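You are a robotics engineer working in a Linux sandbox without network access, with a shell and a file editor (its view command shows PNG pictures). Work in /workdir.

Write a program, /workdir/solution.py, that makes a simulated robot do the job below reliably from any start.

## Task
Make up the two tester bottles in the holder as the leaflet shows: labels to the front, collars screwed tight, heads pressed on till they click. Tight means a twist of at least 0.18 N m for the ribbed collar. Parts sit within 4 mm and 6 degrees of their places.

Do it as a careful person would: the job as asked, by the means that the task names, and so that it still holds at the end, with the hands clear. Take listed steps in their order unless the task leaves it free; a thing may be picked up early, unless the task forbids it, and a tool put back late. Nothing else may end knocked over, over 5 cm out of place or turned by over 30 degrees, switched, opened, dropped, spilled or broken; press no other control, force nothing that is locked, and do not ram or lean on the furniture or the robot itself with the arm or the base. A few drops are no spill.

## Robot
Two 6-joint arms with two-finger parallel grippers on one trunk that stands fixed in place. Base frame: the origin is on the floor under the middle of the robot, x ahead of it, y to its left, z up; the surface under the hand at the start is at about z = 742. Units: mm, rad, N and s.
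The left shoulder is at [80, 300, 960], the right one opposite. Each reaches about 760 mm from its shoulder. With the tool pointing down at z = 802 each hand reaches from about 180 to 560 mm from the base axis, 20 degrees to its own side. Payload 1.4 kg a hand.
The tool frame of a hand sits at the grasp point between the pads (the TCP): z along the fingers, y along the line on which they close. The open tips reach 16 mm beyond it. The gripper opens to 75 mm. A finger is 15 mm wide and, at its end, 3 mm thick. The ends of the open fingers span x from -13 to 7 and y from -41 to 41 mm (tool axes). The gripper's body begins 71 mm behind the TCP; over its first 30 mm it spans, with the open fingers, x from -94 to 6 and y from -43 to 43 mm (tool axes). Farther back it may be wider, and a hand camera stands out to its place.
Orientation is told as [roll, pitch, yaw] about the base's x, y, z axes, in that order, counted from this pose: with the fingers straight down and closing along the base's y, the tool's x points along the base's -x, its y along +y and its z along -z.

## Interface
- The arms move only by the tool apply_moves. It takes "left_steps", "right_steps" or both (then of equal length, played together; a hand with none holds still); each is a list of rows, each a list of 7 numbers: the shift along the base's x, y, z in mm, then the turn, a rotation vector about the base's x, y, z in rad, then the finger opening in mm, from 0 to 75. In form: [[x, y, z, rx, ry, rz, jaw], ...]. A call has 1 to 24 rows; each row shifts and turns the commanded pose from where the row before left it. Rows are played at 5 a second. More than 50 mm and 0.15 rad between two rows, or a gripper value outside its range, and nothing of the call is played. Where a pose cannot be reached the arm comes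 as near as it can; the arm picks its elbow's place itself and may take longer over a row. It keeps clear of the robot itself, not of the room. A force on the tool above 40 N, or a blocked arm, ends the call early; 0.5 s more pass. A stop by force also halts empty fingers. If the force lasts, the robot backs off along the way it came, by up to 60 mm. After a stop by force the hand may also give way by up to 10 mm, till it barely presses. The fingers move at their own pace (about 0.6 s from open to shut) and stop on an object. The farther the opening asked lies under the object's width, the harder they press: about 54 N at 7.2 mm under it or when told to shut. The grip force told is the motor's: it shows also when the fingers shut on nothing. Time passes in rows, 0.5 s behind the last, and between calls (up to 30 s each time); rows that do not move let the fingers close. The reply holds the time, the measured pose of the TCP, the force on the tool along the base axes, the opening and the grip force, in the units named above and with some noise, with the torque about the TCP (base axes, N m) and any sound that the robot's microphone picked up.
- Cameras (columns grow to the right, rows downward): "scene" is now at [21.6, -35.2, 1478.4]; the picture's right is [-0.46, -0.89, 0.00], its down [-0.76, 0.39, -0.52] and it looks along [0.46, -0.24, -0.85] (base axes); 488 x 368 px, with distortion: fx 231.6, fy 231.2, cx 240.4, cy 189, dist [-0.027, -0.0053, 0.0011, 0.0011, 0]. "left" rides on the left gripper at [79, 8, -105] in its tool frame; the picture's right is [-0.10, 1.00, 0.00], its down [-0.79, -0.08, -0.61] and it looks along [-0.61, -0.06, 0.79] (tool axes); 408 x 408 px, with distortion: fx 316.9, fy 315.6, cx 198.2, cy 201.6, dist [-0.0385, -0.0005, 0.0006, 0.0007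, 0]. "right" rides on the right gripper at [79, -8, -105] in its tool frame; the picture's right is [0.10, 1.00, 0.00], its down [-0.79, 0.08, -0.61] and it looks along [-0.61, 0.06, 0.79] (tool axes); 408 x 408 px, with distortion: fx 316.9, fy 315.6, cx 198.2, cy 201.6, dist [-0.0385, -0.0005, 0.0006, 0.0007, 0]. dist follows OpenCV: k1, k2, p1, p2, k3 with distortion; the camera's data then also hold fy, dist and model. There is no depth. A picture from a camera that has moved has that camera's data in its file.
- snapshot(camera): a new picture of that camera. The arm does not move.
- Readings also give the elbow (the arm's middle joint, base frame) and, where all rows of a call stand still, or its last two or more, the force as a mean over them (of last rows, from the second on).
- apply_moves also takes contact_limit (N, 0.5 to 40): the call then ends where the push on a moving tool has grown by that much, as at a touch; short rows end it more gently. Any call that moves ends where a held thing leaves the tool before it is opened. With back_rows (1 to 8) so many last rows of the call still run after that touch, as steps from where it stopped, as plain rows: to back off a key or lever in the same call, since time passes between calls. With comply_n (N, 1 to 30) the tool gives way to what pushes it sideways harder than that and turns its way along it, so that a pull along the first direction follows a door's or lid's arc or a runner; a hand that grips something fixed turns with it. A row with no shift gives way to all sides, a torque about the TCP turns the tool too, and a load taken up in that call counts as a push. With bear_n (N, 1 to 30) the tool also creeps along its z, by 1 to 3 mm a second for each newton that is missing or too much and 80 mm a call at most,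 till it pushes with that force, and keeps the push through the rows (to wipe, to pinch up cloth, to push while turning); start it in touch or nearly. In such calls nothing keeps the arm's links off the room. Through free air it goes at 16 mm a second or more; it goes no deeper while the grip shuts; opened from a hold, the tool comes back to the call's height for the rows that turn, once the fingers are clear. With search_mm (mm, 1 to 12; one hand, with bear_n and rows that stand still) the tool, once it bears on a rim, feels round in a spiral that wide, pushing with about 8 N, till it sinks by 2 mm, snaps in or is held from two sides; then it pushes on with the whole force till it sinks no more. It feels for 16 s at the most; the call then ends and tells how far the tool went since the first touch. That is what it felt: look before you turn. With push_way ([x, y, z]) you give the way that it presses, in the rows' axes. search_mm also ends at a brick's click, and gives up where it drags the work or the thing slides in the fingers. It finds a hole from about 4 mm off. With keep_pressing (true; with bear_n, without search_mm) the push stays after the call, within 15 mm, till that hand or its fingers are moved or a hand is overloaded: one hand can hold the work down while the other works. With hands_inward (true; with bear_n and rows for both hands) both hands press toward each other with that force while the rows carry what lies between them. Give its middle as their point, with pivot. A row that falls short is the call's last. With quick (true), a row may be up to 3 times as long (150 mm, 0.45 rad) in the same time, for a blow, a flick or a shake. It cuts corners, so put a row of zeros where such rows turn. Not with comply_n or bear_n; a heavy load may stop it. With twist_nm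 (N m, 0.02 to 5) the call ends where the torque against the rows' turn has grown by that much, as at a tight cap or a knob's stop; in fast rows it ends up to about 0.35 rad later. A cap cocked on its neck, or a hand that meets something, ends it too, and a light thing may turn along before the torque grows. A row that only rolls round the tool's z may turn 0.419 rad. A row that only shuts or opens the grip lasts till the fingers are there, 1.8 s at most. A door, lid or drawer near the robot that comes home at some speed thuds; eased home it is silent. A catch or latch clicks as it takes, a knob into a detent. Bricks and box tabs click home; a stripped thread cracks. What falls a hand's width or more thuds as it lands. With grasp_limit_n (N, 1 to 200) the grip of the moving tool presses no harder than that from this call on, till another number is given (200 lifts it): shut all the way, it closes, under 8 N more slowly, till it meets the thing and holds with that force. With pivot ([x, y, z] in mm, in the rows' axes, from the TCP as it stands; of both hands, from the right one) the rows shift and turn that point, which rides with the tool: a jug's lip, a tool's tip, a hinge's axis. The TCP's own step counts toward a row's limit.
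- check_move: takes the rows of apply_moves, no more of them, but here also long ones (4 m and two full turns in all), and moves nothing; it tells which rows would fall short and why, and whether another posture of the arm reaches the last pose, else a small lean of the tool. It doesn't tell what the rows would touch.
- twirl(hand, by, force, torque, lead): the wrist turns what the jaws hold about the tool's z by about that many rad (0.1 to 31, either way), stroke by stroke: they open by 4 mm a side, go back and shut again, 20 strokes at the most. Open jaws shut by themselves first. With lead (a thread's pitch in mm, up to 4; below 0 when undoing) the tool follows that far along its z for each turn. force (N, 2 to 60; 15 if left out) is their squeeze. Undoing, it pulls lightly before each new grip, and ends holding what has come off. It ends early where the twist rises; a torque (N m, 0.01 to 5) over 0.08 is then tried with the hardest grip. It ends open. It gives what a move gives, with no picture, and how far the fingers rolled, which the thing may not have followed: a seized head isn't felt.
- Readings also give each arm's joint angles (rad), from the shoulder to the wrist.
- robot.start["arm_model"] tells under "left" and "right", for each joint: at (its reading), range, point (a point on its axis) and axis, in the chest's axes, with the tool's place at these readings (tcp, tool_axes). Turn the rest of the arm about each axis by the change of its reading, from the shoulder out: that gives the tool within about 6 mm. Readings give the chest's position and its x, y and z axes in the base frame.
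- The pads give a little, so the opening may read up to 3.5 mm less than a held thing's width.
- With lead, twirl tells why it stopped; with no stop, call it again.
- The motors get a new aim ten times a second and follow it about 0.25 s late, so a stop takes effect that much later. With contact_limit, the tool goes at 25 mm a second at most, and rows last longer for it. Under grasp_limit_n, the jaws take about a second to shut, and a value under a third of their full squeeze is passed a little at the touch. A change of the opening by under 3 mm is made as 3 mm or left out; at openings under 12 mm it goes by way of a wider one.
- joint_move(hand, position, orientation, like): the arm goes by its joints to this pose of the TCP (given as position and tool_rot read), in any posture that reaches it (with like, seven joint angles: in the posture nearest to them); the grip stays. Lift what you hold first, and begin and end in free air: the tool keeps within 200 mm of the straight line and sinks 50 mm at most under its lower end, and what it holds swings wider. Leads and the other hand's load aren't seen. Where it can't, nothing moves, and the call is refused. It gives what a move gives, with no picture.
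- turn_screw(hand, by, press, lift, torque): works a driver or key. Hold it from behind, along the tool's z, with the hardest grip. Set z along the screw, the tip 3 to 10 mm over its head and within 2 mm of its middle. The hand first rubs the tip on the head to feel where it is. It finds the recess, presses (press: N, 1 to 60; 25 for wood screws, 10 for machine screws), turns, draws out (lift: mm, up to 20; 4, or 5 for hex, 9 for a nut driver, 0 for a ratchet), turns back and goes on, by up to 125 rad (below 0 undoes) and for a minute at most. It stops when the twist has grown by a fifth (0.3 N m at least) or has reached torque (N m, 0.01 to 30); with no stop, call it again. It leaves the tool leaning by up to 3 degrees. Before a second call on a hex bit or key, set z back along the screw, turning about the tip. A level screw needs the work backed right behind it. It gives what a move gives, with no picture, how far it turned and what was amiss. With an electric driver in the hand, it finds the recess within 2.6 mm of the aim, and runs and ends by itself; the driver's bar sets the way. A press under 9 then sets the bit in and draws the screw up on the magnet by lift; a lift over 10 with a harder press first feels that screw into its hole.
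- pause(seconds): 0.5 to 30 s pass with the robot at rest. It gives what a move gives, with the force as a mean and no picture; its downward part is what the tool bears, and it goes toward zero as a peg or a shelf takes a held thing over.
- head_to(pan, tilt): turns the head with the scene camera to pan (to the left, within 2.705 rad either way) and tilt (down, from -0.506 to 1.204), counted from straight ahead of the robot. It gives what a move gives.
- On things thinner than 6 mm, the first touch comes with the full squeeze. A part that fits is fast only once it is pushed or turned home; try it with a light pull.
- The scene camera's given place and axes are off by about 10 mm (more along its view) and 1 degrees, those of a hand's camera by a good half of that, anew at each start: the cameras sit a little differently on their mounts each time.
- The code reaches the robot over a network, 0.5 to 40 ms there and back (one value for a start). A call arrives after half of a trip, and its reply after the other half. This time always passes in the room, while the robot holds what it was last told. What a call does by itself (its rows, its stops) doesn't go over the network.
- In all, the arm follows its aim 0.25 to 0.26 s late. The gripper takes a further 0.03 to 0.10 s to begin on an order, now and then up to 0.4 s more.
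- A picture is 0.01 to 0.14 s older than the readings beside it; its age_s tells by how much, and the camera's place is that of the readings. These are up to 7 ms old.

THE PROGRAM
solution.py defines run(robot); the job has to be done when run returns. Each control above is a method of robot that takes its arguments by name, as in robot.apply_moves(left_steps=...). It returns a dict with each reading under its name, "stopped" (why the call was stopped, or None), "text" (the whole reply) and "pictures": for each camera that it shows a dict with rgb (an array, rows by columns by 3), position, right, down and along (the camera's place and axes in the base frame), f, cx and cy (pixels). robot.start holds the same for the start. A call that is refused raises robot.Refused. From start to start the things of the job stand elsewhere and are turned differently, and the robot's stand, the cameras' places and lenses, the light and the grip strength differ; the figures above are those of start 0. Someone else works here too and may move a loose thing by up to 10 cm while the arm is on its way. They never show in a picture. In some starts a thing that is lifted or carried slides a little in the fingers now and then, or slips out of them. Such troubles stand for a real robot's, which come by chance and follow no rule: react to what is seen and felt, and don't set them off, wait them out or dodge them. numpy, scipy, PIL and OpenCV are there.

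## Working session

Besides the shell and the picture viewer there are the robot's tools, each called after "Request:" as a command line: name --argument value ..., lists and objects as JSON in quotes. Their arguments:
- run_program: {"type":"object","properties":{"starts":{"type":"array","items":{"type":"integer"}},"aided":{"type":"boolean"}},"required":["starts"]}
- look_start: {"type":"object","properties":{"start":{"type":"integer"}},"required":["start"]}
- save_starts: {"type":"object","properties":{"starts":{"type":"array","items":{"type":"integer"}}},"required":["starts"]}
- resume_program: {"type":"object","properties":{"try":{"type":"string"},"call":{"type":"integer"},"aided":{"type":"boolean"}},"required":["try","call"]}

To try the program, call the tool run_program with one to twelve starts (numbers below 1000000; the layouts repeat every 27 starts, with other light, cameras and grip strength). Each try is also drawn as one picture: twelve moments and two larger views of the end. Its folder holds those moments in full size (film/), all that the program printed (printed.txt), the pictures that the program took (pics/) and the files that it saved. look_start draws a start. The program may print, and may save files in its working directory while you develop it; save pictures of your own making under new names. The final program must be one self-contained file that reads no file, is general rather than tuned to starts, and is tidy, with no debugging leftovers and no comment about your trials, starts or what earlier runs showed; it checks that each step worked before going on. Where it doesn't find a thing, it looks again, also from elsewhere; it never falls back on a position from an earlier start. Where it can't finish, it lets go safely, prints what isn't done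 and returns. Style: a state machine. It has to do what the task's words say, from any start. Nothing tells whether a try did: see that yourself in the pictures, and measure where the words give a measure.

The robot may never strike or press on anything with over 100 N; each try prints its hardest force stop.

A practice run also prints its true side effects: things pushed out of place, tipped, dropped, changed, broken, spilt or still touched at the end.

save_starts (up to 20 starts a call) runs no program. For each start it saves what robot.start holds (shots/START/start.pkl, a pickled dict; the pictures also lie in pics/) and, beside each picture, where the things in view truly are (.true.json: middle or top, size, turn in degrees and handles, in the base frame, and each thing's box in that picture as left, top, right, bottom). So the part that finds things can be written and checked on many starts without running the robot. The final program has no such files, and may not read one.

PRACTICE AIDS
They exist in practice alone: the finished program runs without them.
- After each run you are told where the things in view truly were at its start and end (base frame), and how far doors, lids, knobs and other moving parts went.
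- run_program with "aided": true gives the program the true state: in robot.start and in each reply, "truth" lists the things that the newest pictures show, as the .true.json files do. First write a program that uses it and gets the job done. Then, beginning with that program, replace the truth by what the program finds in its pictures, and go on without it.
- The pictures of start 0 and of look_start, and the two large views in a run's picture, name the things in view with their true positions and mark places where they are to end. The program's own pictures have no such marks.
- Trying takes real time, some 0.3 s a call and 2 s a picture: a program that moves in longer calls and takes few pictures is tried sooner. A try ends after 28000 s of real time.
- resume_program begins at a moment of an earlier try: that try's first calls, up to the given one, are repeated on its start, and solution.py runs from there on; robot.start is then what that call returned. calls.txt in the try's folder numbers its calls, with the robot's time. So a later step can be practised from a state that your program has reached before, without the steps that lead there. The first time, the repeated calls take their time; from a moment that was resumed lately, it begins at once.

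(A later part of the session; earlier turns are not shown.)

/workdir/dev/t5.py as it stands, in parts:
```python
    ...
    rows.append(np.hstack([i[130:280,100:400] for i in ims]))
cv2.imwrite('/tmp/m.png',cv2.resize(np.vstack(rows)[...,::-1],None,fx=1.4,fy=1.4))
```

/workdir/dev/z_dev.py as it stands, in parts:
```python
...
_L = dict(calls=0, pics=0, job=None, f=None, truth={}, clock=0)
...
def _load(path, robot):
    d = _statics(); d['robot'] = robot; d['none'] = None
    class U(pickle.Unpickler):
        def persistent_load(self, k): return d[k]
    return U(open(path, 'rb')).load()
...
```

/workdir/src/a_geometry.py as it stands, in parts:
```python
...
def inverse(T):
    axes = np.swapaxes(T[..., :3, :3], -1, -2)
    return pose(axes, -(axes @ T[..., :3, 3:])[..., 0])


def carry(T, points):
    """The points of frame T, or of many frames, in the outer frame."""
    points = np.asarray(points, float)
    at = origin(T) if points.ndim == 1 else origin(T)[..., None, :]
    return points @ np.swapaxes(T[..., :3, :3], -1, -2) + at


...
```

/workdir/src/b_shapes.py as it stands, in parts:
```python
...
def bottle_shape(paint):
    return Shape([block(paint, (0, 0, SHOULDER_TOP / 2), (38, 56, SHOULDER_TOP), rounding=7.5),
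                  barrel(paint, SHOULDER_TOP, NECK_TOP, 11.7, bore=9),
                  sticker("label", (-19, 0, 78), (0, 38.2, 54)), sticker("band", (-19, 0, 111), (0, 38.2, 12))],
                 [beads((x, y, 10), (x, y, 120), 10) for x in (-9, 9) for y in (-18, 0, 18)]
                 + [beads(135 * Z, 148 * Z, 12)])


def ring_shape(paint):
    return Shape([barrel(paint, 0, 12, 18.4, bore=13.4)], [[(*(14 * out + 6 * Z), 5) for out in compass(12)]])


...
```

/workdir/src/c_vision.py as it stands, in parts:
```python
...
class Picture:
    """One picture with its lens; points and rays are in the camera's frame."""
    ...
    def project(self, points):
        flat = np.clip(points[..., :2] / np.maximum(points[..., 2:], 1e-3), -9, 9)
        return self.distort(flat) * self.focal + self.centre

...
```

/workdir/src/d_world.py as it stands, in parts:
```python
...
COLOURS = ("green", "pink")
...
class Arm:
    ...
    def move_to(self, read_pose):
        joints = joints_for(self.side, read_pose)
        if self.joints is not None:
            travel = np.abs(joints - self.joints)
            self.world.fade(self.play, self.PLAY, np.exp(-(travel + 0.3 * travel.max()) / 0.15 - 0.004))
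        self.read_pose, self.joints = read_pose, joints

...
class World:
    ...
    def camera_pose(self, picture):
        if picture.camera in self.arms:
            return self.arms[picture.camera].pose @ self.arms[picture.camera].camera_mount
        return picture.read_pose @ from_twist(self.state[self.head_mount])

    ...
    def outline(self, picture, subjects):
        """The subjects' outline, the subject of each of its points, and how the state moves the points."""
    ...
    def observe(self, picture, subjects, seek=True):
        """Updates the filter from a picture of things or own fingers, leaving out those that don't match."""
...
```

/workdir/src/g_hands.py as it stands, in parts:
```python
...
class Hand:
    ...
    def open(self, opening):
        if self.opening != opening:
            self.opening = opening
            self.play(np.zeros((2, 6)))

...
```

```bash
cd /workdir; grep -v '^   c' runs/008_start3/log.txt | head -62 | cut -c1-260; awk '/== PICK step0/,/== PICK step1/' runs/008_start3/log.txt | grep -v '^  p' | cut -c1-220
```

```text
== SURVEY step-1  call0 cpu0
  p1 l le214:89
  p2 l le202:95
  p3 r ri215:97
  p4 r ri210:96
  p5 s 
  find ho True [443.1 -86.  749.8] h1 t0 
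  find pubo True [ 469.6 -341.6  750. ] h-1 t0 ([475.0, -343.0, 833.0], -90.0, 0)
  find grbo True [523.1  99.9 751.3] h1 t0 ([513.0, 99.0, 837.0], -90.0, 0)
  find pibo True [524.6 201.7 751.7] h0 t0 ([513.0, 199.0, 837.0], -90.0, 0)
  find bobo True [479.1 147.9 752.4] h180 t0 
  find grbo True [517.6  98.1 760.7] h1 t0 ([513.0, 99.0, 837.0], -90.0, 0)
  find pibo True [518.2 198.6 760.8] h-0 t0 ([513.0, 199.0, 837.0], -90.0, 0)
== INSPECT step-1  call12 cpu3
  p6 l ho586:81 bobo110:95 pubo124:70 grbo123:85
  p7 l ho140:46 bobo242:86 pubo10:48 grbo187:92 pibo226:90
  find grri True [459.6 156.1 761.4] h-68 t0 ([457.0, 159.0, 763.0], 156.0, 0)
  find piri True [416.8  90.1 761.4] h39 t0 ([415.0, 93.0, 763.0], -1.0, 0)
  p8 l ho193:83 bobo179:83 grbo156:86 pibo224:82 grri114:95 piri129:96
  p9 l ho889:73 bobo21:100 pubo100:89 grbo3:0
  p10 l ho721:86 bobo109:93 pubo50:96 grbo8:54
  p11 r ho638:81 bobo111:79 pubo206:96 grbo62:93 piri23:91
  p12 r ho145:72 pubo405:80
  find co0 True [ 435.7 -318.9  760.3] h153 t0 ([435.0, -316.0, 767.0], -90.0, 0)
  find co1 True [ 436.3 -266.6  760.3] h173 t0 ([435.0, -264.0, 767.0], -90.0, 0)
  find he0 True [ 434.5 -368.8  760.3] h-10 t0 ([422.0, -366.0, 768.0], -90.0, 0)
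  find he1 False [0. 0. 0.] h0 t0 ([422.0, -366.0, 768.0], -90.0, 0)
  p13 r ho236:81 pubo404:87 co095:79 co162:82 he076:70
  find he1 True [ 433.5 -418.6  760.2] h12 t0 ([421.0, -416.0, 768.0], -90.0, 0)
  p14 r ho23:75 pubo503:89 pu0189:88 pu1189:91
  p15 r ho741:82 bobo81:97 pubo77:99 grbo39:83 piri5:100
  p16 r ho911:73 bobo47:93 pubo17:98 grbo47:95 pibo10:74 grri34:90
== CHOOSE step-1  call36 cpu9
== PICK step0 green bottle call36 cpu9
  p17 l ho31:100 grbo314:61 pibo44:87 T[ 4.7 -1.8  2.8] T[ 1.9 -1.8  3.1]
  p18 l ho38:97 grbo365:65 pibo20:99 T[ 4.3 -1.6  2.4] T[ 1.6 -1.7  2.7]
  p19 l ho25:99 grbo410:64 pibo26:76 T[ 4.  -1.3  2.1] T[ 1.5 -1.4  2.4]
  p20 l ho10:94 grbo392:71 pibo16:90 inhand[-2.5 -0.3  6.8] a[-34.8   0.1] T[ 8.2 -4.2  0.6] T[ 1.4 -1.4  2.4]
== ALIGN step0 green bottle call48 cpu10
  p21 l ho127:93 pubo289:74 grbo395:72 pu090:73 pu167:82 co15:53 seat[-0.8 -3.5 53.7] ax[-0.4  0.5] yaw-0.1 btilt0.1 inhand[-2.7 -0.2  7.4] a[-34.5  -0.1] T[ 9.  -4.9 -1.9]/2 T[ 1.8 -1.3  2.4]
  p22 r ho761:79 bobo46:77 pubo12:100 grbo180:28 pibo115:84 grri57:88 piri40:99 seat[-1.4 -3.3 53.5] ax[-0.4  0.5] yaw-0.2 btilt0.1 inhand[-2.7 -0.2  7.4] a[-34.5  -0.1] T[ 9.4 -5.1 -1.9]/2 T[ 1.7 -1.6  2.6]
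  p23 l ho168:91 pubo289:75 grbo393:73 pu088:66 pu152:72 seat[-0.5 -1.3 44.2] ax[0.3 0.1] yaw-0.2 btilt0.1 inhand[-2.7 -0.2  7.4] a[-34.7   0.1] T[ 9.4 -5.6 -2.1]/3 T[ 1.9 -1.5  2.7]
  p24 r ho750:78 bobo46:74 pubo12:100 grbo198:24 pibo117:83 grri57:87 piri40:98 seat[-0.5 -1.3 44.2] ax[0.3 0.1] yaw-0.2 btilt0.1 inhand[-2.7 -0.2  7.4] a[-34.7   0.1] T[ 9.3 -5.7 -2.1]/3 T[ 1.8 -1.7  2.8]
  p25 l ho170:92 pubo280:73 grbo392:73 pu088:72 pu121:45 seat[ 0.7  0.1 43.7] ax[-0.1  0.1] yaw0.1 btilt0.1 inhand[-2.8 -0.2  7.5] a[-34.7   0. ] T[ 8.8 -5.3 -1.5]/2 T[ 1.8 -1.6  2.8]
  p26 r ho752:78 bobo46:75 pubo12:100 grbo197:27 pibo116:83 grri57:88 piri40:99 seat[ 0.7  0.1 43.6] ax[-0.1  0.1] yaw0.1 btilt0.1 inhand[-2.8 -0.2  7.5] a[-34.7   0.1] T[ 8.7 -5.4 -1.5]/2 T[ 1.7 -1.7  2.8]
  p27 l ho176:91 pubo285:77 grbo396:73 pu088:69 pu132:57 seat[ 0.2  1.1 43.6] ax[ 0.1 -0.4] yaw-0.2 btilt0.1 inhand[-2.8 -0.2  7.5] a[-34.8   0. ] T[ 9.6 -6.  -1.5]/3 T[ 1.8 -1.6  2.9]
  p28 r ho753:77 bobo46:76 pubo12:100 grbo197:19 pibo115:83 grri57:88 piri40:98 seat[ 0.2  1.1 43.6] ax[ 0.1 -0.4] yaw-0.2 btilt0.1 inhand[-2.8 -0.2  7.5] a[-34.8   0. ] T[ 9.6 -6.  -0.5]/3 T[ 1.8 -1.6  2.9]
  p29 l ho172:92 pubo280:73 grbo391:73 pu088:66 pu121:47 seat[-0.3 -0.3 43.7] ax[0.1 0. ] yaw0.2 btilt0.1 inhand[-2.8 -0.2  7.6] a[-34.8   0. ] T[ 9.1 -4.7 -1.3]/2 T[ 1.8 -1.6  3. ]
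  p30 r ho751:78 bobo46:76 pubo12:100 grbo197:22 pibo115:84 grri57:87 piri40:99 seat[-0.2 -0.3 43.7] ax[0.1 0. ] yaw0.2 btilt0.1 inhand[-2.8 -0.2  7.6] a[-34.8   0. ] T[ 9.1 -4.7 -1.3]/2 T[ 1.7 -1.6  3. ]
== INSERT step0 green bottle call74 cpu14
  p31 l ho193:92 pubo286:74 grbo396:73 pu088:72 pu126:56 seat[-1.8  0.3 36. ] ax[ 0.3 -0. ] yaw0.1 btilt0.1 inhand[-2.8 -0.2  7.6] a[-34.9   0.1] T[ 8.9 -5.2 -2. ]/2 T[ 1.8 -1.5  2.9]
  p32 r ho745:77 bobo48:75 pubo12:100 grbo203:25 pibo115:84 grri57:88 piri40:99 seat[-1.7  0.3 36. ] ax[ 0.3 -0. ] yaw0.1 btilt0.1 inhand[-2.8 -0.2  7.6] a[-34.9   0.1] T[ 8.9 -5.2 -2. ]/2 T[ 1.8 -1.5  2.9]
  p33 l ho140:91 pubo275:75 grbo409:62 pu090:77 seat[ 7.3 -5.  35.1] ax[-0.2  0.1] yaw-1.3 btilt0.1 inhand[-2.7 -0.1  6.9] a[-36.7  -0.4] T[12.4 -6.2 -0.9]/5 T[ 1.8 -1.4  2.9]
  p34 r ho736:76 bobo40:76 pubo12:100 grbo204:18 pibo125:84 grri57:87 piri40:98 seat[ 7.3 -5.  35.1] ax[-0.2  0.1] yaw-1.3 btilt0.1 inhand[-2.7 -0.1  6.9] a[-36.7  -0.4] T[12.4 -6.2 -0.9]/5 T[ 1.8 -1.5  2.9]
  p35 l ho65:95 pubo245:73 grbo394:46 pu059:72 seat[ 25.8 -13.2  34.2] ax[-4.2  2.5] yaw0.7 btilt0.1 inhand[-2.7 -0.1  6.9] a[-36.7  -0.4] T[20.5 -9.7 -1.1]/8 T[ 1.8 -1.5  2.9]
  p36 r ho750:73 bobo47:69 pubo12:100 grbo211:16 pibo151:78 grri57:87 piri40:99 seat[ 25.9 -13.2  34.2] ax[-4.2  2.5] yaw0.7 btilt0.1 inhand[-2.7 -0.1  6.9] a[-36.7  -0.4] T[20.5 -9.7 -1.2]/8 T[ 1.8 -1.4  2.9]
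  p37 l ho43:94 pubo212:79 grbo379:42 pu022:82 inhand[-2.7 -0.1  6.9] a[-36.8  -0.4] T[ 23.2 -10.7  -2.2]/9 T[ 1.8 -1.5  2.8]
  p38 r ho769:73 bobo51:66 pubo12:100 grbo219:15 pibo151:82 grri57:88 piri40:99 inhand[-2.7 -0.1  6.9] a[-36.8  -0.4] T[ 23.2 -10.8  -2.2]/9 T[ 1.8 -1.6  2.8]
  p39 l ho63:36 pubo132:26 grbo384:35 pu06:1 inhand[-2.7 -0.1  6.9] a[-36.8  -0.4] T[ 23.5 -11.5 -11.4]/12 T[ 1.8 -1.6  2.8]
  p40 r ho772:72 bobo53:60 pubo12:100 grbo225:19 pibo151:82 grri57:87 piri40:99 inhand[-2.7 -0.1  6.9] a[-36.8  -0.4] T[ 23.6 -11.5 -11.4]/12 T[ 1.9 -1.5  2.8]
  p41 l pubo81:86 grbo387:33 inhand[-2.7 -0.1  6.9] a[-36.7  -0.4] T[ 30.4 -13.9  -3.4]/10 T[ 1.9 -1.5  2.9]
  p42 r ho808:72 bobo80:51 pubo12:100 grbo158:15 pibo151:85 grri51:85 piri40:97 inhand[-2.7 -0.1  6.9] a[-36.7  -0.4] T[ 30.6 -13.6  -3.5]/10 T[ 2.  -1.3  2.8]
== PICK step0 green bottle call36 cpu9
   c37 t61 l n16 d[ 262.4 -411.2  -87.6] r[  9.1 -22.4 -80.9] j75  -> [494.4 106.4 950.2] F[-1.2  0.3  1.3] M[0.07, 0.07, -0.01] g75.0/0.2  
   c38 t62 l n2 d[0. 0. 0.] r[0. 0. 0.] j39  -> [494.  106.2 949.8] F[0.5 0.5 1.1] M[-0.03, 0.03, 0.0] g39.0/0.1  
   c40 t64 l n4 d[ 10.7  -7.1 -23.8] r[ 0.2 -0.2 -0.2] j39  -> [505.3  96.2 926.1] F[-3.8  2.  -0.4] M[0.03, 0.03, -0.02] g39.0/0.0  
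   c42 t65 l n3 d[  6.1  -1.2 -16.5] r[ 0.1 -0.4  0.3] j39  -> [511.8  96.9 910.7] F[-0.4  0.6  1. ] M[0.01, 0.06, 0.01] g39.0/0.1  
   c43 t66 l n1 d[-0.6 -2.2 -1. ] r[-0.   0.3 -0.1] j39  -> [511.8  95.2 909. ] F[-6.1  2.  -1.2] M[0.0, -0.1, 0.03] g39.0/0.0  
   c44 t66 l n1 d[-0.6 -0.5  0.7] r[-0.1  0.  -0.1] j39  -> [511.7  94.3 909.5] F[-1.9  0.7 -0.7] M[-0.02, -0.02, -0.03] g39.0/0.0  
   c46 t69 l n3 d[0. 0. 0.] r[0. 0. 0.] j0 {'grasp_limit_n': 25} -> [511.5  94.1 909.6] F[-1.2  1.2  0.1] M[-0.01, -0.03, -0.03] g21.8/21.0  
   c47 t70 l n4 d[ 0.3  0.2 25. ] r[ 0. -0. -0.] j0  -> [511.7  93.1 933.4] F[-0.8  0.3 -1.3] M[-0.03, 0.0, 0.0] g21.8/20.9  
== ALIGN step0 green bottle call48 cpu10
   c49 t72 l n8 d[ -71.3 -130.7   36.9] r[0.3 2.3 1.5] j0  -> [439.2 -37.9 972.2] F[-2.7  3.  -1.4] M[-0.03, 0.0, -0.03] g21.8/21.4  
   c51 t77 r n17 d[ 128.9  328.5 -141.7] r[  3.   -8.5 106.1] j75  -> [ 365.5 -175.6  895.2] F[-1.  -0.3 -0.9] M[0.0, 0.0, 0.01] g75.0/0.0  
   c53 t78 l n2 d[ 2.2  1.9 -9.6] r[0.5 0.4 0.2] j0  -> [441.5 -36.  962.2] F[-4.5  2.9 -1.4] M[-0.03, -0.01, 0.04] g21.8/21.2  
   c54 t79 l n1 d[-0.6 -0.3  0.5] r[-0.2 -0.1 -0.1] j0  -> [441.5 -36.3 962.7] F[-2.2  2.8  0.9] M[0.02, 0.02, 0.05] g21.8/21.9  
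   c55 t79 l n1 d[-0.6  0.   0. ] r[-0.2 -0.  -0.3] j0  -> [440.3 -36.2 961.7] F[ 3.6 -2.7  0.1] M[-0.03, 0.05, 0.02] g21.8/21.2  
   c56 t80 l n1 d[ 0.6 -0.1  1. ] r[-0.  -0.2  0.2] j0  -> [440.6 -36.3 961.9] F[-0.6  0.6 -0.6] M[0.01, 0.02, 0.0] g21.8/21.1  
   c57 t81 l n1 d[ 0.3 -0.1  0.8] r[-0.1 -0.1  0. ] j0  -> [440.9 -37.  962.8] F[-0.8  1.1 -0.3] M[-0.02, 0.0, -0.02] g21.8/21.4  
   c60 t82 l n1 d[-0.4  1.  -0.2] r[ 0.1 -0.3  0.2] j0  -> [441.2 -36.  963.2] F[ 2.1 -2.1  0.3] M[-0.02, 0.03, 0.01] g21.8/21.1  
   c61 t83 l n1 d[-0.4 -0.4 -0.4] r[-0.1 -0.1 -0.2] j0  -> [440.6 -36.4 962.5] F[-2.2  3.8 -1.9] M[-0.08, -0.01, -0.02] g21.8/21.1  
   c64 t84 l n1 d[-0.3 -0.3  0.4] r[ 0.1  0.1 -0.1] j0  -> [440.9 -36.2 962.8] F[-0.6  0.4 -0.9] M[-0.02, 0.01, 0.02] g21.8/21.2  
   c65 t85 l n1 d[-0.7 -0.9  0. ] r[ 0.1  0.2 -0.2] j0  -> [440.1 -36.6 963.8] F[ 2.5 -2.   0.8] M[0.03, 0.02, 0.05] g21.8/21.0  
   c66 t86 l n1 d[ 0.1 -0.5 -1. ] r[0.1 0.2 0.2] j0  -> [440.5 -36.7 963.8] F[-2.6  2.9 -1.3] M[-0.03, -0.07, -0.03] g21.8/20.8  
   c67 t87 l n1 d[-0.3 -0.4 -1. ] r[0.1 0.2 0.2] j0  -> [440.7 -37.6 963. ] F[-3.1  1.8 -1.8] M[-0.04, -0.02, 0.0] g21.8/21.0  
   c68 t87 l n1 d[-0.6  0.5 -0.2] r[ 0.1 -0.3 -0.3] j0  -> [439.9 -37.  962.3] F[ 4.4 -4.7  1.5] M[0.02, 0.08, -0.03] g21.8/20.6  
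   c71 t89 l n1 d[-0.5 -0.   0.4] r[-0.4 -0.1  0.2] j0  -> [439.5 -36.8 961.2] F[ 2.5 -2.   1.7] M[0.0, 0.0, 0.0] g21.8/21.0  
   c72 t89 l n1 d[ 0.3 -0.5  1.7] r[-0.2  0.1  0.2] j0  -> [439.4 -37.5 962.6] F[-3.4  3.9 -2.6] M[-0.01, -0.08, -0.02] g21.8/21.5  
== INSERT step0 green bottle call74 cpu14
   c75 t92 l n4 d[-0.2  0.1 -9.7] r[ 0.  -0.1 -0.2] j0 {'contact_limit': 10} -> [438.5 -37.2 954.8] F[ 1.5 -0.5  0.5] M[0.01, 0.0, -0.02] g21.8/21.0  
   c78 t93 l n4 d[ 0.8 -0.3 -9.2] r[ 0.  -0.3 -0.1] j0 {'contact_limit': 10} -> [446.1 -41.9 952.6] F[ 2.9 -1.7  6. ] M[0.06, 0.23, -0.02] g21.8/20.8  
   c81 t96 l n6 d[ -7.    4.4 -15.6] r[0.  0.3 1.3] j0 {'contact_limit': 10} -> [452.3 -44.6 949.3] F[ 2.  -0.9  9.3] M[0.01, 0.05, 0.01] g21.4/21.3  
   c84 t100 l n9 d[-15.1   6.1 -21.2] r[ 2.5  4.2 -0.8] j0 {'contact_limit': 10} -> [453.7 -47.5 945.2] F[ 2.5  0.  15.6] M[0.06, 0.13, 0.02] g21.1/22.0  
   c87 t103 l n11 d[-19.4   9.6 -26.9] r[ 3.1  5.4 -1.4] j0 {'contact_limit': 10} -> [458.5 -49.1 936. ] F[ 5.9  0.2 21.6] M[0.02, 0.13, 0.05] g21.1/21.6  
   c90 t106 l n11 d[-23.3  10.9 -23.9] r[ 3.3  5.6 -1. ] j0 {'contact_limit': 10} -> [476.6 -59.4 949.6] F[-0.4  2.9  5.3] M[0.0, -0.07, 0.06] g21.1/22.1 stopped in row 8 (left hand): the force on the tool changed by as 
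== RELEASE step0 green bottle call92 cpu18
   c93 t107 l n2 d[0. 0. 0.] r[0. 0. 0.] j39  -> [461.8 -51.1 932.5] F[0.  1.1 2.4] M[-0.05, -0.06, 0.03] g39.1/0.0  
   c94 t109 l n5 d[-19.2  10.4  39.3] r[-0.  0.  0.] j39  -> [440.3 -40.2 966.6] F[ 3.  -3.   0.2] M[-0.01, -0.01, -0.02] g39.1/0.1  
== CHOOSE step0 green bottle call96 cpu19
== PICK step1 pink bottle call96 cpu19
```

View /workdir/runs/008_start3/film.png

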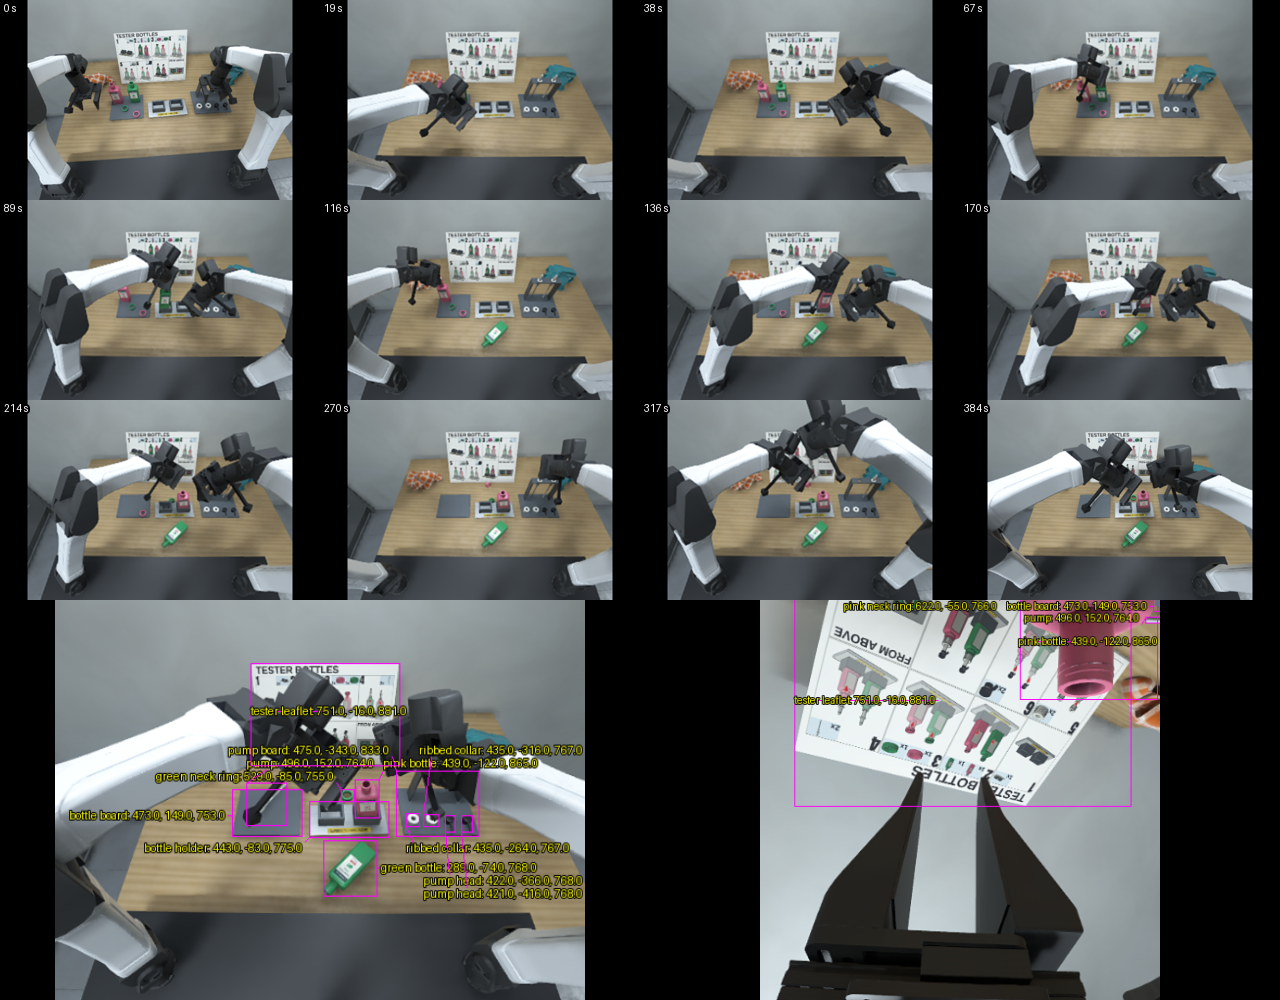

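```bash
cd /workdir; cat > dev/core.py <<'EOF'
import glob,os
os.environ.setdefault('OMP_NUM_THREADS','1');os.environ.setdefault('OPENBLAS_NUM_THREADS','1')
for _f in sorted(glob.glob('/workdir/src/[a-y]_*.py'))+['/workdir/dev/z_dev.py']: exec(compile(open(_f).read(),_f,'exec'))
np.set_printoptions(suppress=True,linewidth=200,precision=2)
L=_L;load=_load;short=_short;rel=_rel;true=_true
def rundir(r): return sorted(glob.glob(f'/workdir/runs/{r}*' if '_' not in r else f'/workdir/runs/{r.split("_")[0]}_start{r.split("_")[1]}'))[0]
def replay(r,n):
    d=rundir(r);job=_load(f'{d}/st/p{int(n):03d}.job',None);_L['job']=job
    cam,data,_L['truth']=pickle.load(open(f'{d}/st/p{int(n):03d}.pkl','rb'));data['rgb']=cv2.imdecode(data['rgb'],1)
    pic=Picture(cam,data);pic.rgb=data['rgb'];arm=job.world.arms.get(cam)
    for t,c in zip(job.world.bottles,COLOURS): t.shape=bottle_shape(c)
    for t,c in zip(job.world.rings,COLOURS): t.shape=ring_shape(c)
    if arm: arm.move_to(pic.read_pose@inverse(arm.read_mount))
    job.eyes.picture=pic
    return job,pic
def draw(w,pic,k=1.5,label=''):
    im=cv2.resize(pic.rgb,None,fx=k,fy=k,interpolation=cv2.INTER_CUBIC)
    ts=[t for t in w.things[1:] if t.known]
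    if ts:
        o=w.outline(pic,ts)[0]
        for p in ((o.pixel+.5)*k-.5).round().astype(int): im[p[1],p[0]]=(255,255,0) if im[p[1],p[0]].mean()<150 else (255,0,0)
    if pic.camera!='scene': im=np.ascontiguousarray(im[::-1,::-1])
    cv2.putText(im,label,(3,14),0,.5,(0,255,255),1);return im
def sheet(ims,cols):
    H=max(i.shape[0] for i in ims);W=max(i.shape[1] for i in ims)
    ims=[np.pad(i,((0,H-i.shape[0]),(0,W-i.shape[1]),(0,0))) for i in ims];cols=min(cols,len(ims));ims+=[ims[0]*0]*(-len(ims)%cols)
    cv2.imwrite('/tmp/m.png',np.vstack([np.hstack(ims[i:i+cols]) for i in range(0,len(ims),cols)])[...,::-1])
EOF
cat > dev/ov.py <<'EOF'
# ov.py RUN SCALE COLS n...   (n- : before the update)
from core import *
r,k,cols=sys.argv[1],float(sys.argv[2]),int(sys.argv[3]);ims=[]
for n in sys.argv[4:]:
    job,pic=replay(r,n.rstrip('-'));w=job.world
    if not n.endswith('-'):
        m=w.observe(pic,[t for t in w.things[1:] if t.known]);print(n,' '.join(f"{short(k)}{v.due}:{v.share*100:.0f}" for k,v in m.items() if v.due),rel(job))
    ims.append(draw(w,pic,k,n+pic.camera[0]))
sheet(ims,cols)
EOF
python3 dev/ov.py 008 1.5 3 17 19 20 21 22 24
```

```text
17 ho31:100 grbo314:61 pibo44:87  T[ 4.7  -1.75  2.78] T[ 1.94 -1.81  3.09]
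19 ho25:99 grbo410:64 pibo26:76  T[ 4.   -1.26  2.12] T[ 1.46 -1.45  2.41]
20 ho10:94 grbo392:71 pibo16:90  inhand[-2.55 -0.26  6.78] a[-34.75   0.07] T[ 8.18 -4.24  0.63] T[ 1.41 -1.44  2.45]
21 ho127:93 pubo289:74 grbo395:72 pu090:73 pu167:82 co15:53  seat[-0.84 -3.46 53.7 ] ax[-0.35  0.54] yaw-0.1 btilt0.1 inhand[-2.67 -0.22  7.36] a[-34.49  -0.07] T[ 9.02 -4.94 -1.87]/2 T[ 1.78 -1.34  2.43]
22 ho761:79 bobo46:77 pubo12:100 grbo180:28 pibo115:84 grri57:88 piri40:99  seat[-1.39 -3.27 53.49] ax[-0.36  0.49] yaw-0.2 btilt0.1 inhand[-2.67 -0.22  7.36] a[-34.49  -0.07] T[ 9.38 -5.09 -1.9 ]/2 T[ 1.73 -1.59  2.62]
24 ho750:78 bobo46:74 pubo12:100 grbo198:24 pibo117:83 grri57:87 piri40:98  seat[-0.51 -1.31 44.15] ax[0.35 0.12] yaw-0.2 btilt0.1 inhand[-2.74 -0.18  7.42] a[-34.71   0.05] T[ 9.28 -5.72 -2.08]/3 T[ 1.81 -1.68  2.76]
```

View /tmp/m.png

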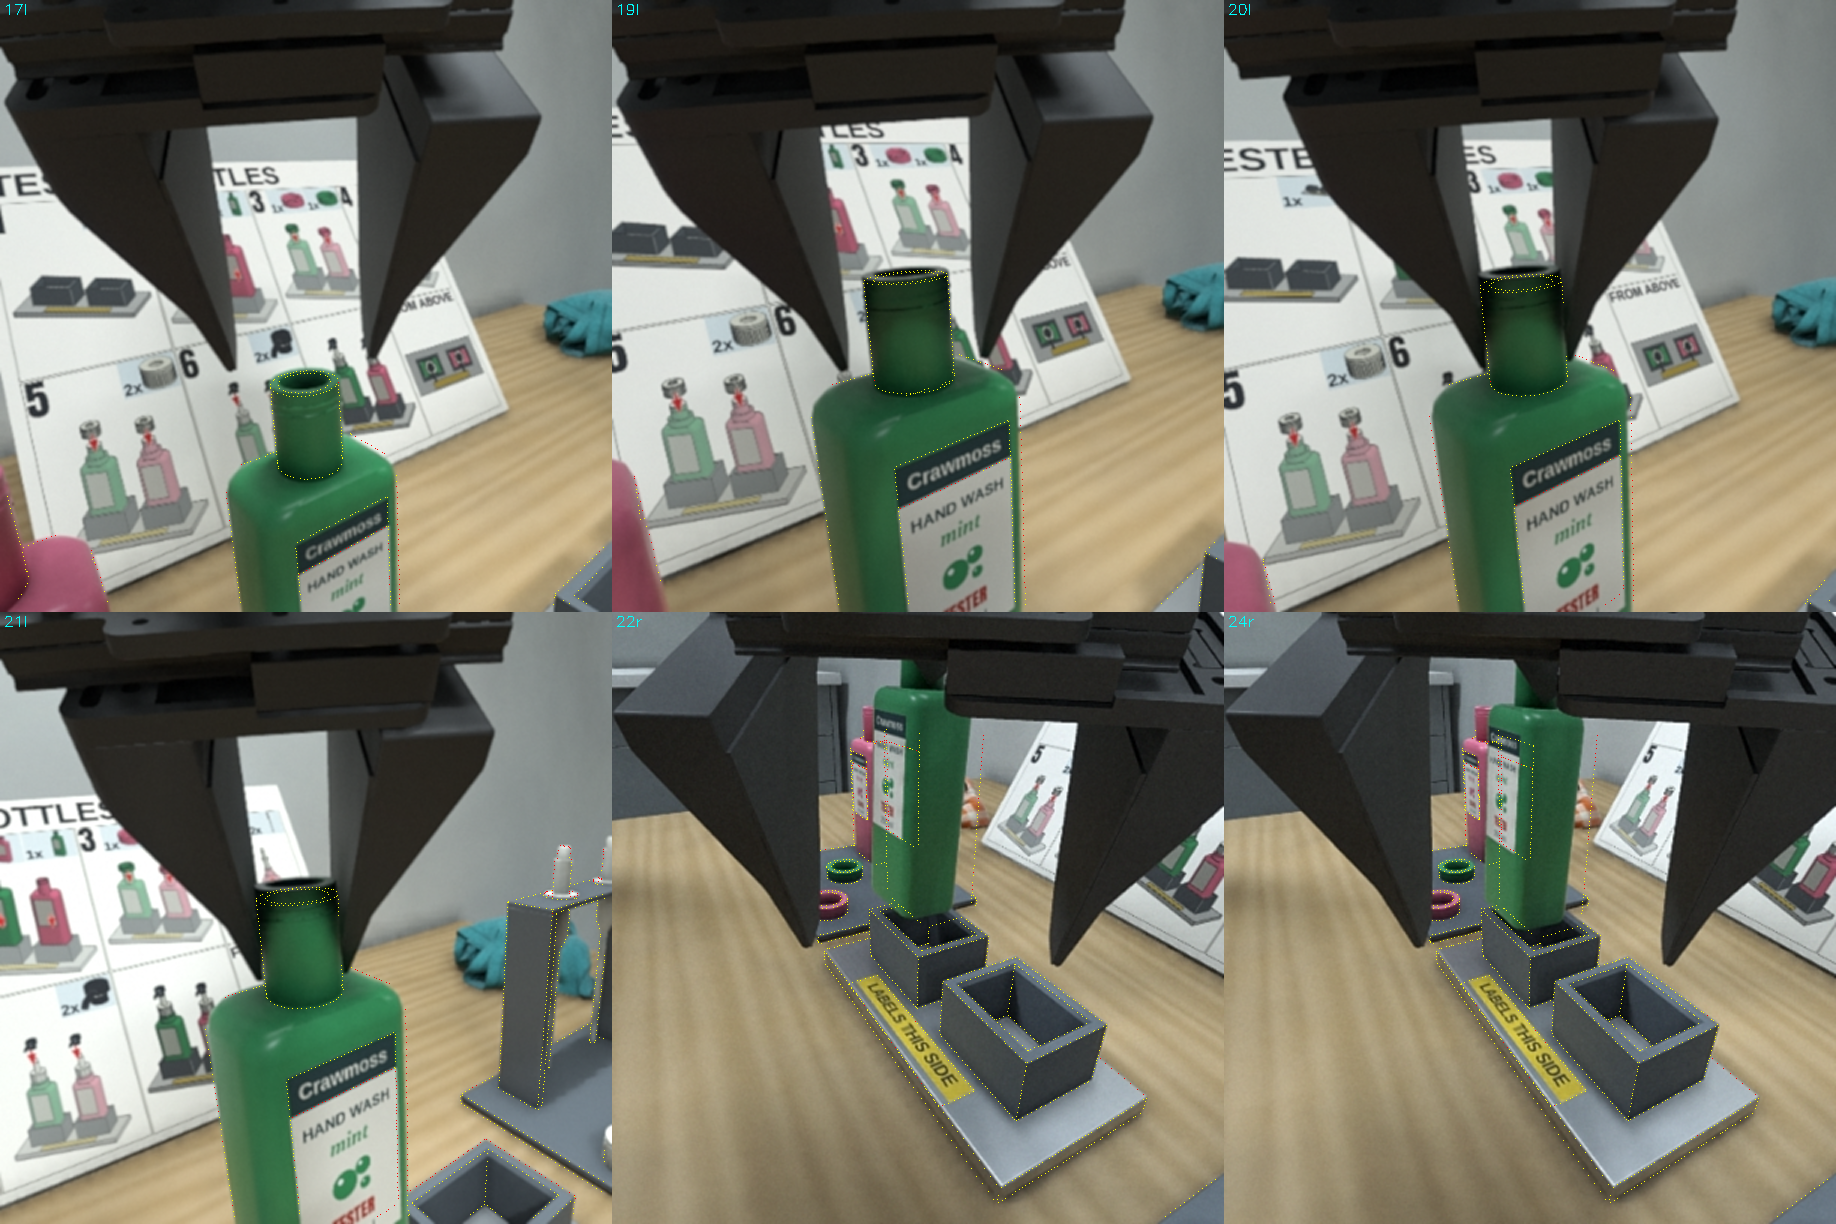

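```bash
cd /workdir; grep -A4 -E '^== (PICK|ALIGN)' runs/008_start3/log.txt | grep -E '^==|^  p' | cut -c1-90 | tail -22; cat > dev/zoom.py <<'EOF'
# zoom.py RUN COLS SIZE n:thing[:half_mm[:z]] ... ; prefix o to overlay
from core import *
r,cols,S=sys.argv[1],int(sys.argv[2]),int(sys.argv[3]);ims=[]
for a in sys.argv[4:]:
    a=a.split(':');ov=a[0][0]=='o';job,pic=replay(r,a[0].lstrip('o'));w=job.world
    ts=[t for t in w.things[1:] if t.known];w.observe(pic,ts)
    t=[t for t in w.things if short(t)==a[1]][0];half=float(a[2]) if len(a)>2 else 30
    c=carry(inverse(w.camera_pose(pic))@t.pose,float(a[3])*Z if len(a)>3 else t.shape.middle);p=pic.project(c);k=S/2/(half*pic.focal[0]/c[2])*(1 if pic.camera=='scene' else -1)
    M=np.array([[k,0,S/2-k*p[0]],[0,k,S/2-k*p[1]]]);im=cv2.warpAffine(pic.rgb,M,(S,S),flags=cv2.INTER_CUBIC)
    im=(255*(im/255)**.7).astype(np.uint8)
    if ov:
        for q in w.outline(pic,ts)[0].pixel@M[:,:2].T+M[:,2]: cv2.circle(im,tuple((q*8).astype(int)),6,(255,0,0),-1,cv2.LINE_AA,3)
    cv2.putText(im,':'.join(a),(3,14),0,.5,(0,255,255),1);ims.append(im)
sheet(ims,cols)
EOF
python3 dev/zoom.py 008 3 520 22:grbo:45:20 o19:grbo:40:135 o17:grbo:40:135 o7:grbo:90 o8:pibo:90 o8:pibo:45:20
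```

```text
  p49 l pubo271:75 grbo196:30 pibo395:68 pu0153:73 pu1130:77 seat[ 0.3  4.  51. ] ax[0.5 0
  p50 r ho532:75 bobo91:69 pubo228:93 grbo44:43 pibo206:26 piri39:91 pu09:88 co0104:69 co1
== PICK step2 green ring call159 cpu33
  p71 l ho83:91 bobo153:88 grbo43:12 grri189:97 piri182:97 T[ 3.3  4.4 -1.1] T[212.6  16.1
== ALIGN step2 green ring call171 cpu35
  p75 l pubo206:50 grbo287:27 pibo334:26 grri201:85 pu058:84 pu1106:67 seat[ 8.1 -4.5 42.6
  p76 r ho394:58 bobo167:75 grbo218:35 pibo293:32 grri42:85 piri66:98 seat[ 8.5 -4.3 42.9]
== PICK step3 pink ring call204 cpu43
  p93 r ho98:75 bobo284:81 piri172:95 T[ 3.4  3.9 -1.3] T[ 51.9 -29.3  12.8]/14
== ALIGN step3 pink ring call216 cpu44
  p97 r ho27:36 bobo45:14 grbo302:24 pibo328:31 grri88:43 piri184:83 seat[ 9.  -5.5 43.8] 
== PICK step4 pump call248 cpu54
  p115 r pubo201:86 pu0173:90 pu1159:79 T[-2.8 -0.3 -1.6] T[210.5  13.3 106.5]/90
== ALIGN step4 pump call260 cpu55
  p119 r pu0228:72 inhand[0.2 0.1 5.9] a[-40.1  -0.3] T[ 6.8  3.4 -0.5]/12 T[211.3  13.6 1
  p120 l ho368:57 pubo247:44 grbo312:23 pibo196:15 grri88:33 piri28:36 pu063:5 pu122:8 co0
== PICK step5 pump call317 cpu65
  p143 r pubo198:86 pu1175:89 T[-15.9 -17.   -4.1] T[ 40.3 -47.9  10.2]/13
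== ALIGN step5 pump call331 cpu66
  p147 r pu0216:17 pu1228:50 seat[ 21.7 -16.9 158.9] ax[ 0.2 -0.1] btilt10.0 inhand[-3.7  
  p148 l ho334:57 pubo346:55 grbo248:27 pibo209:25 grri77:45 piri61:31 pu014:22 pu176:46 c
== PICK step6 collar call374 cpu77
```

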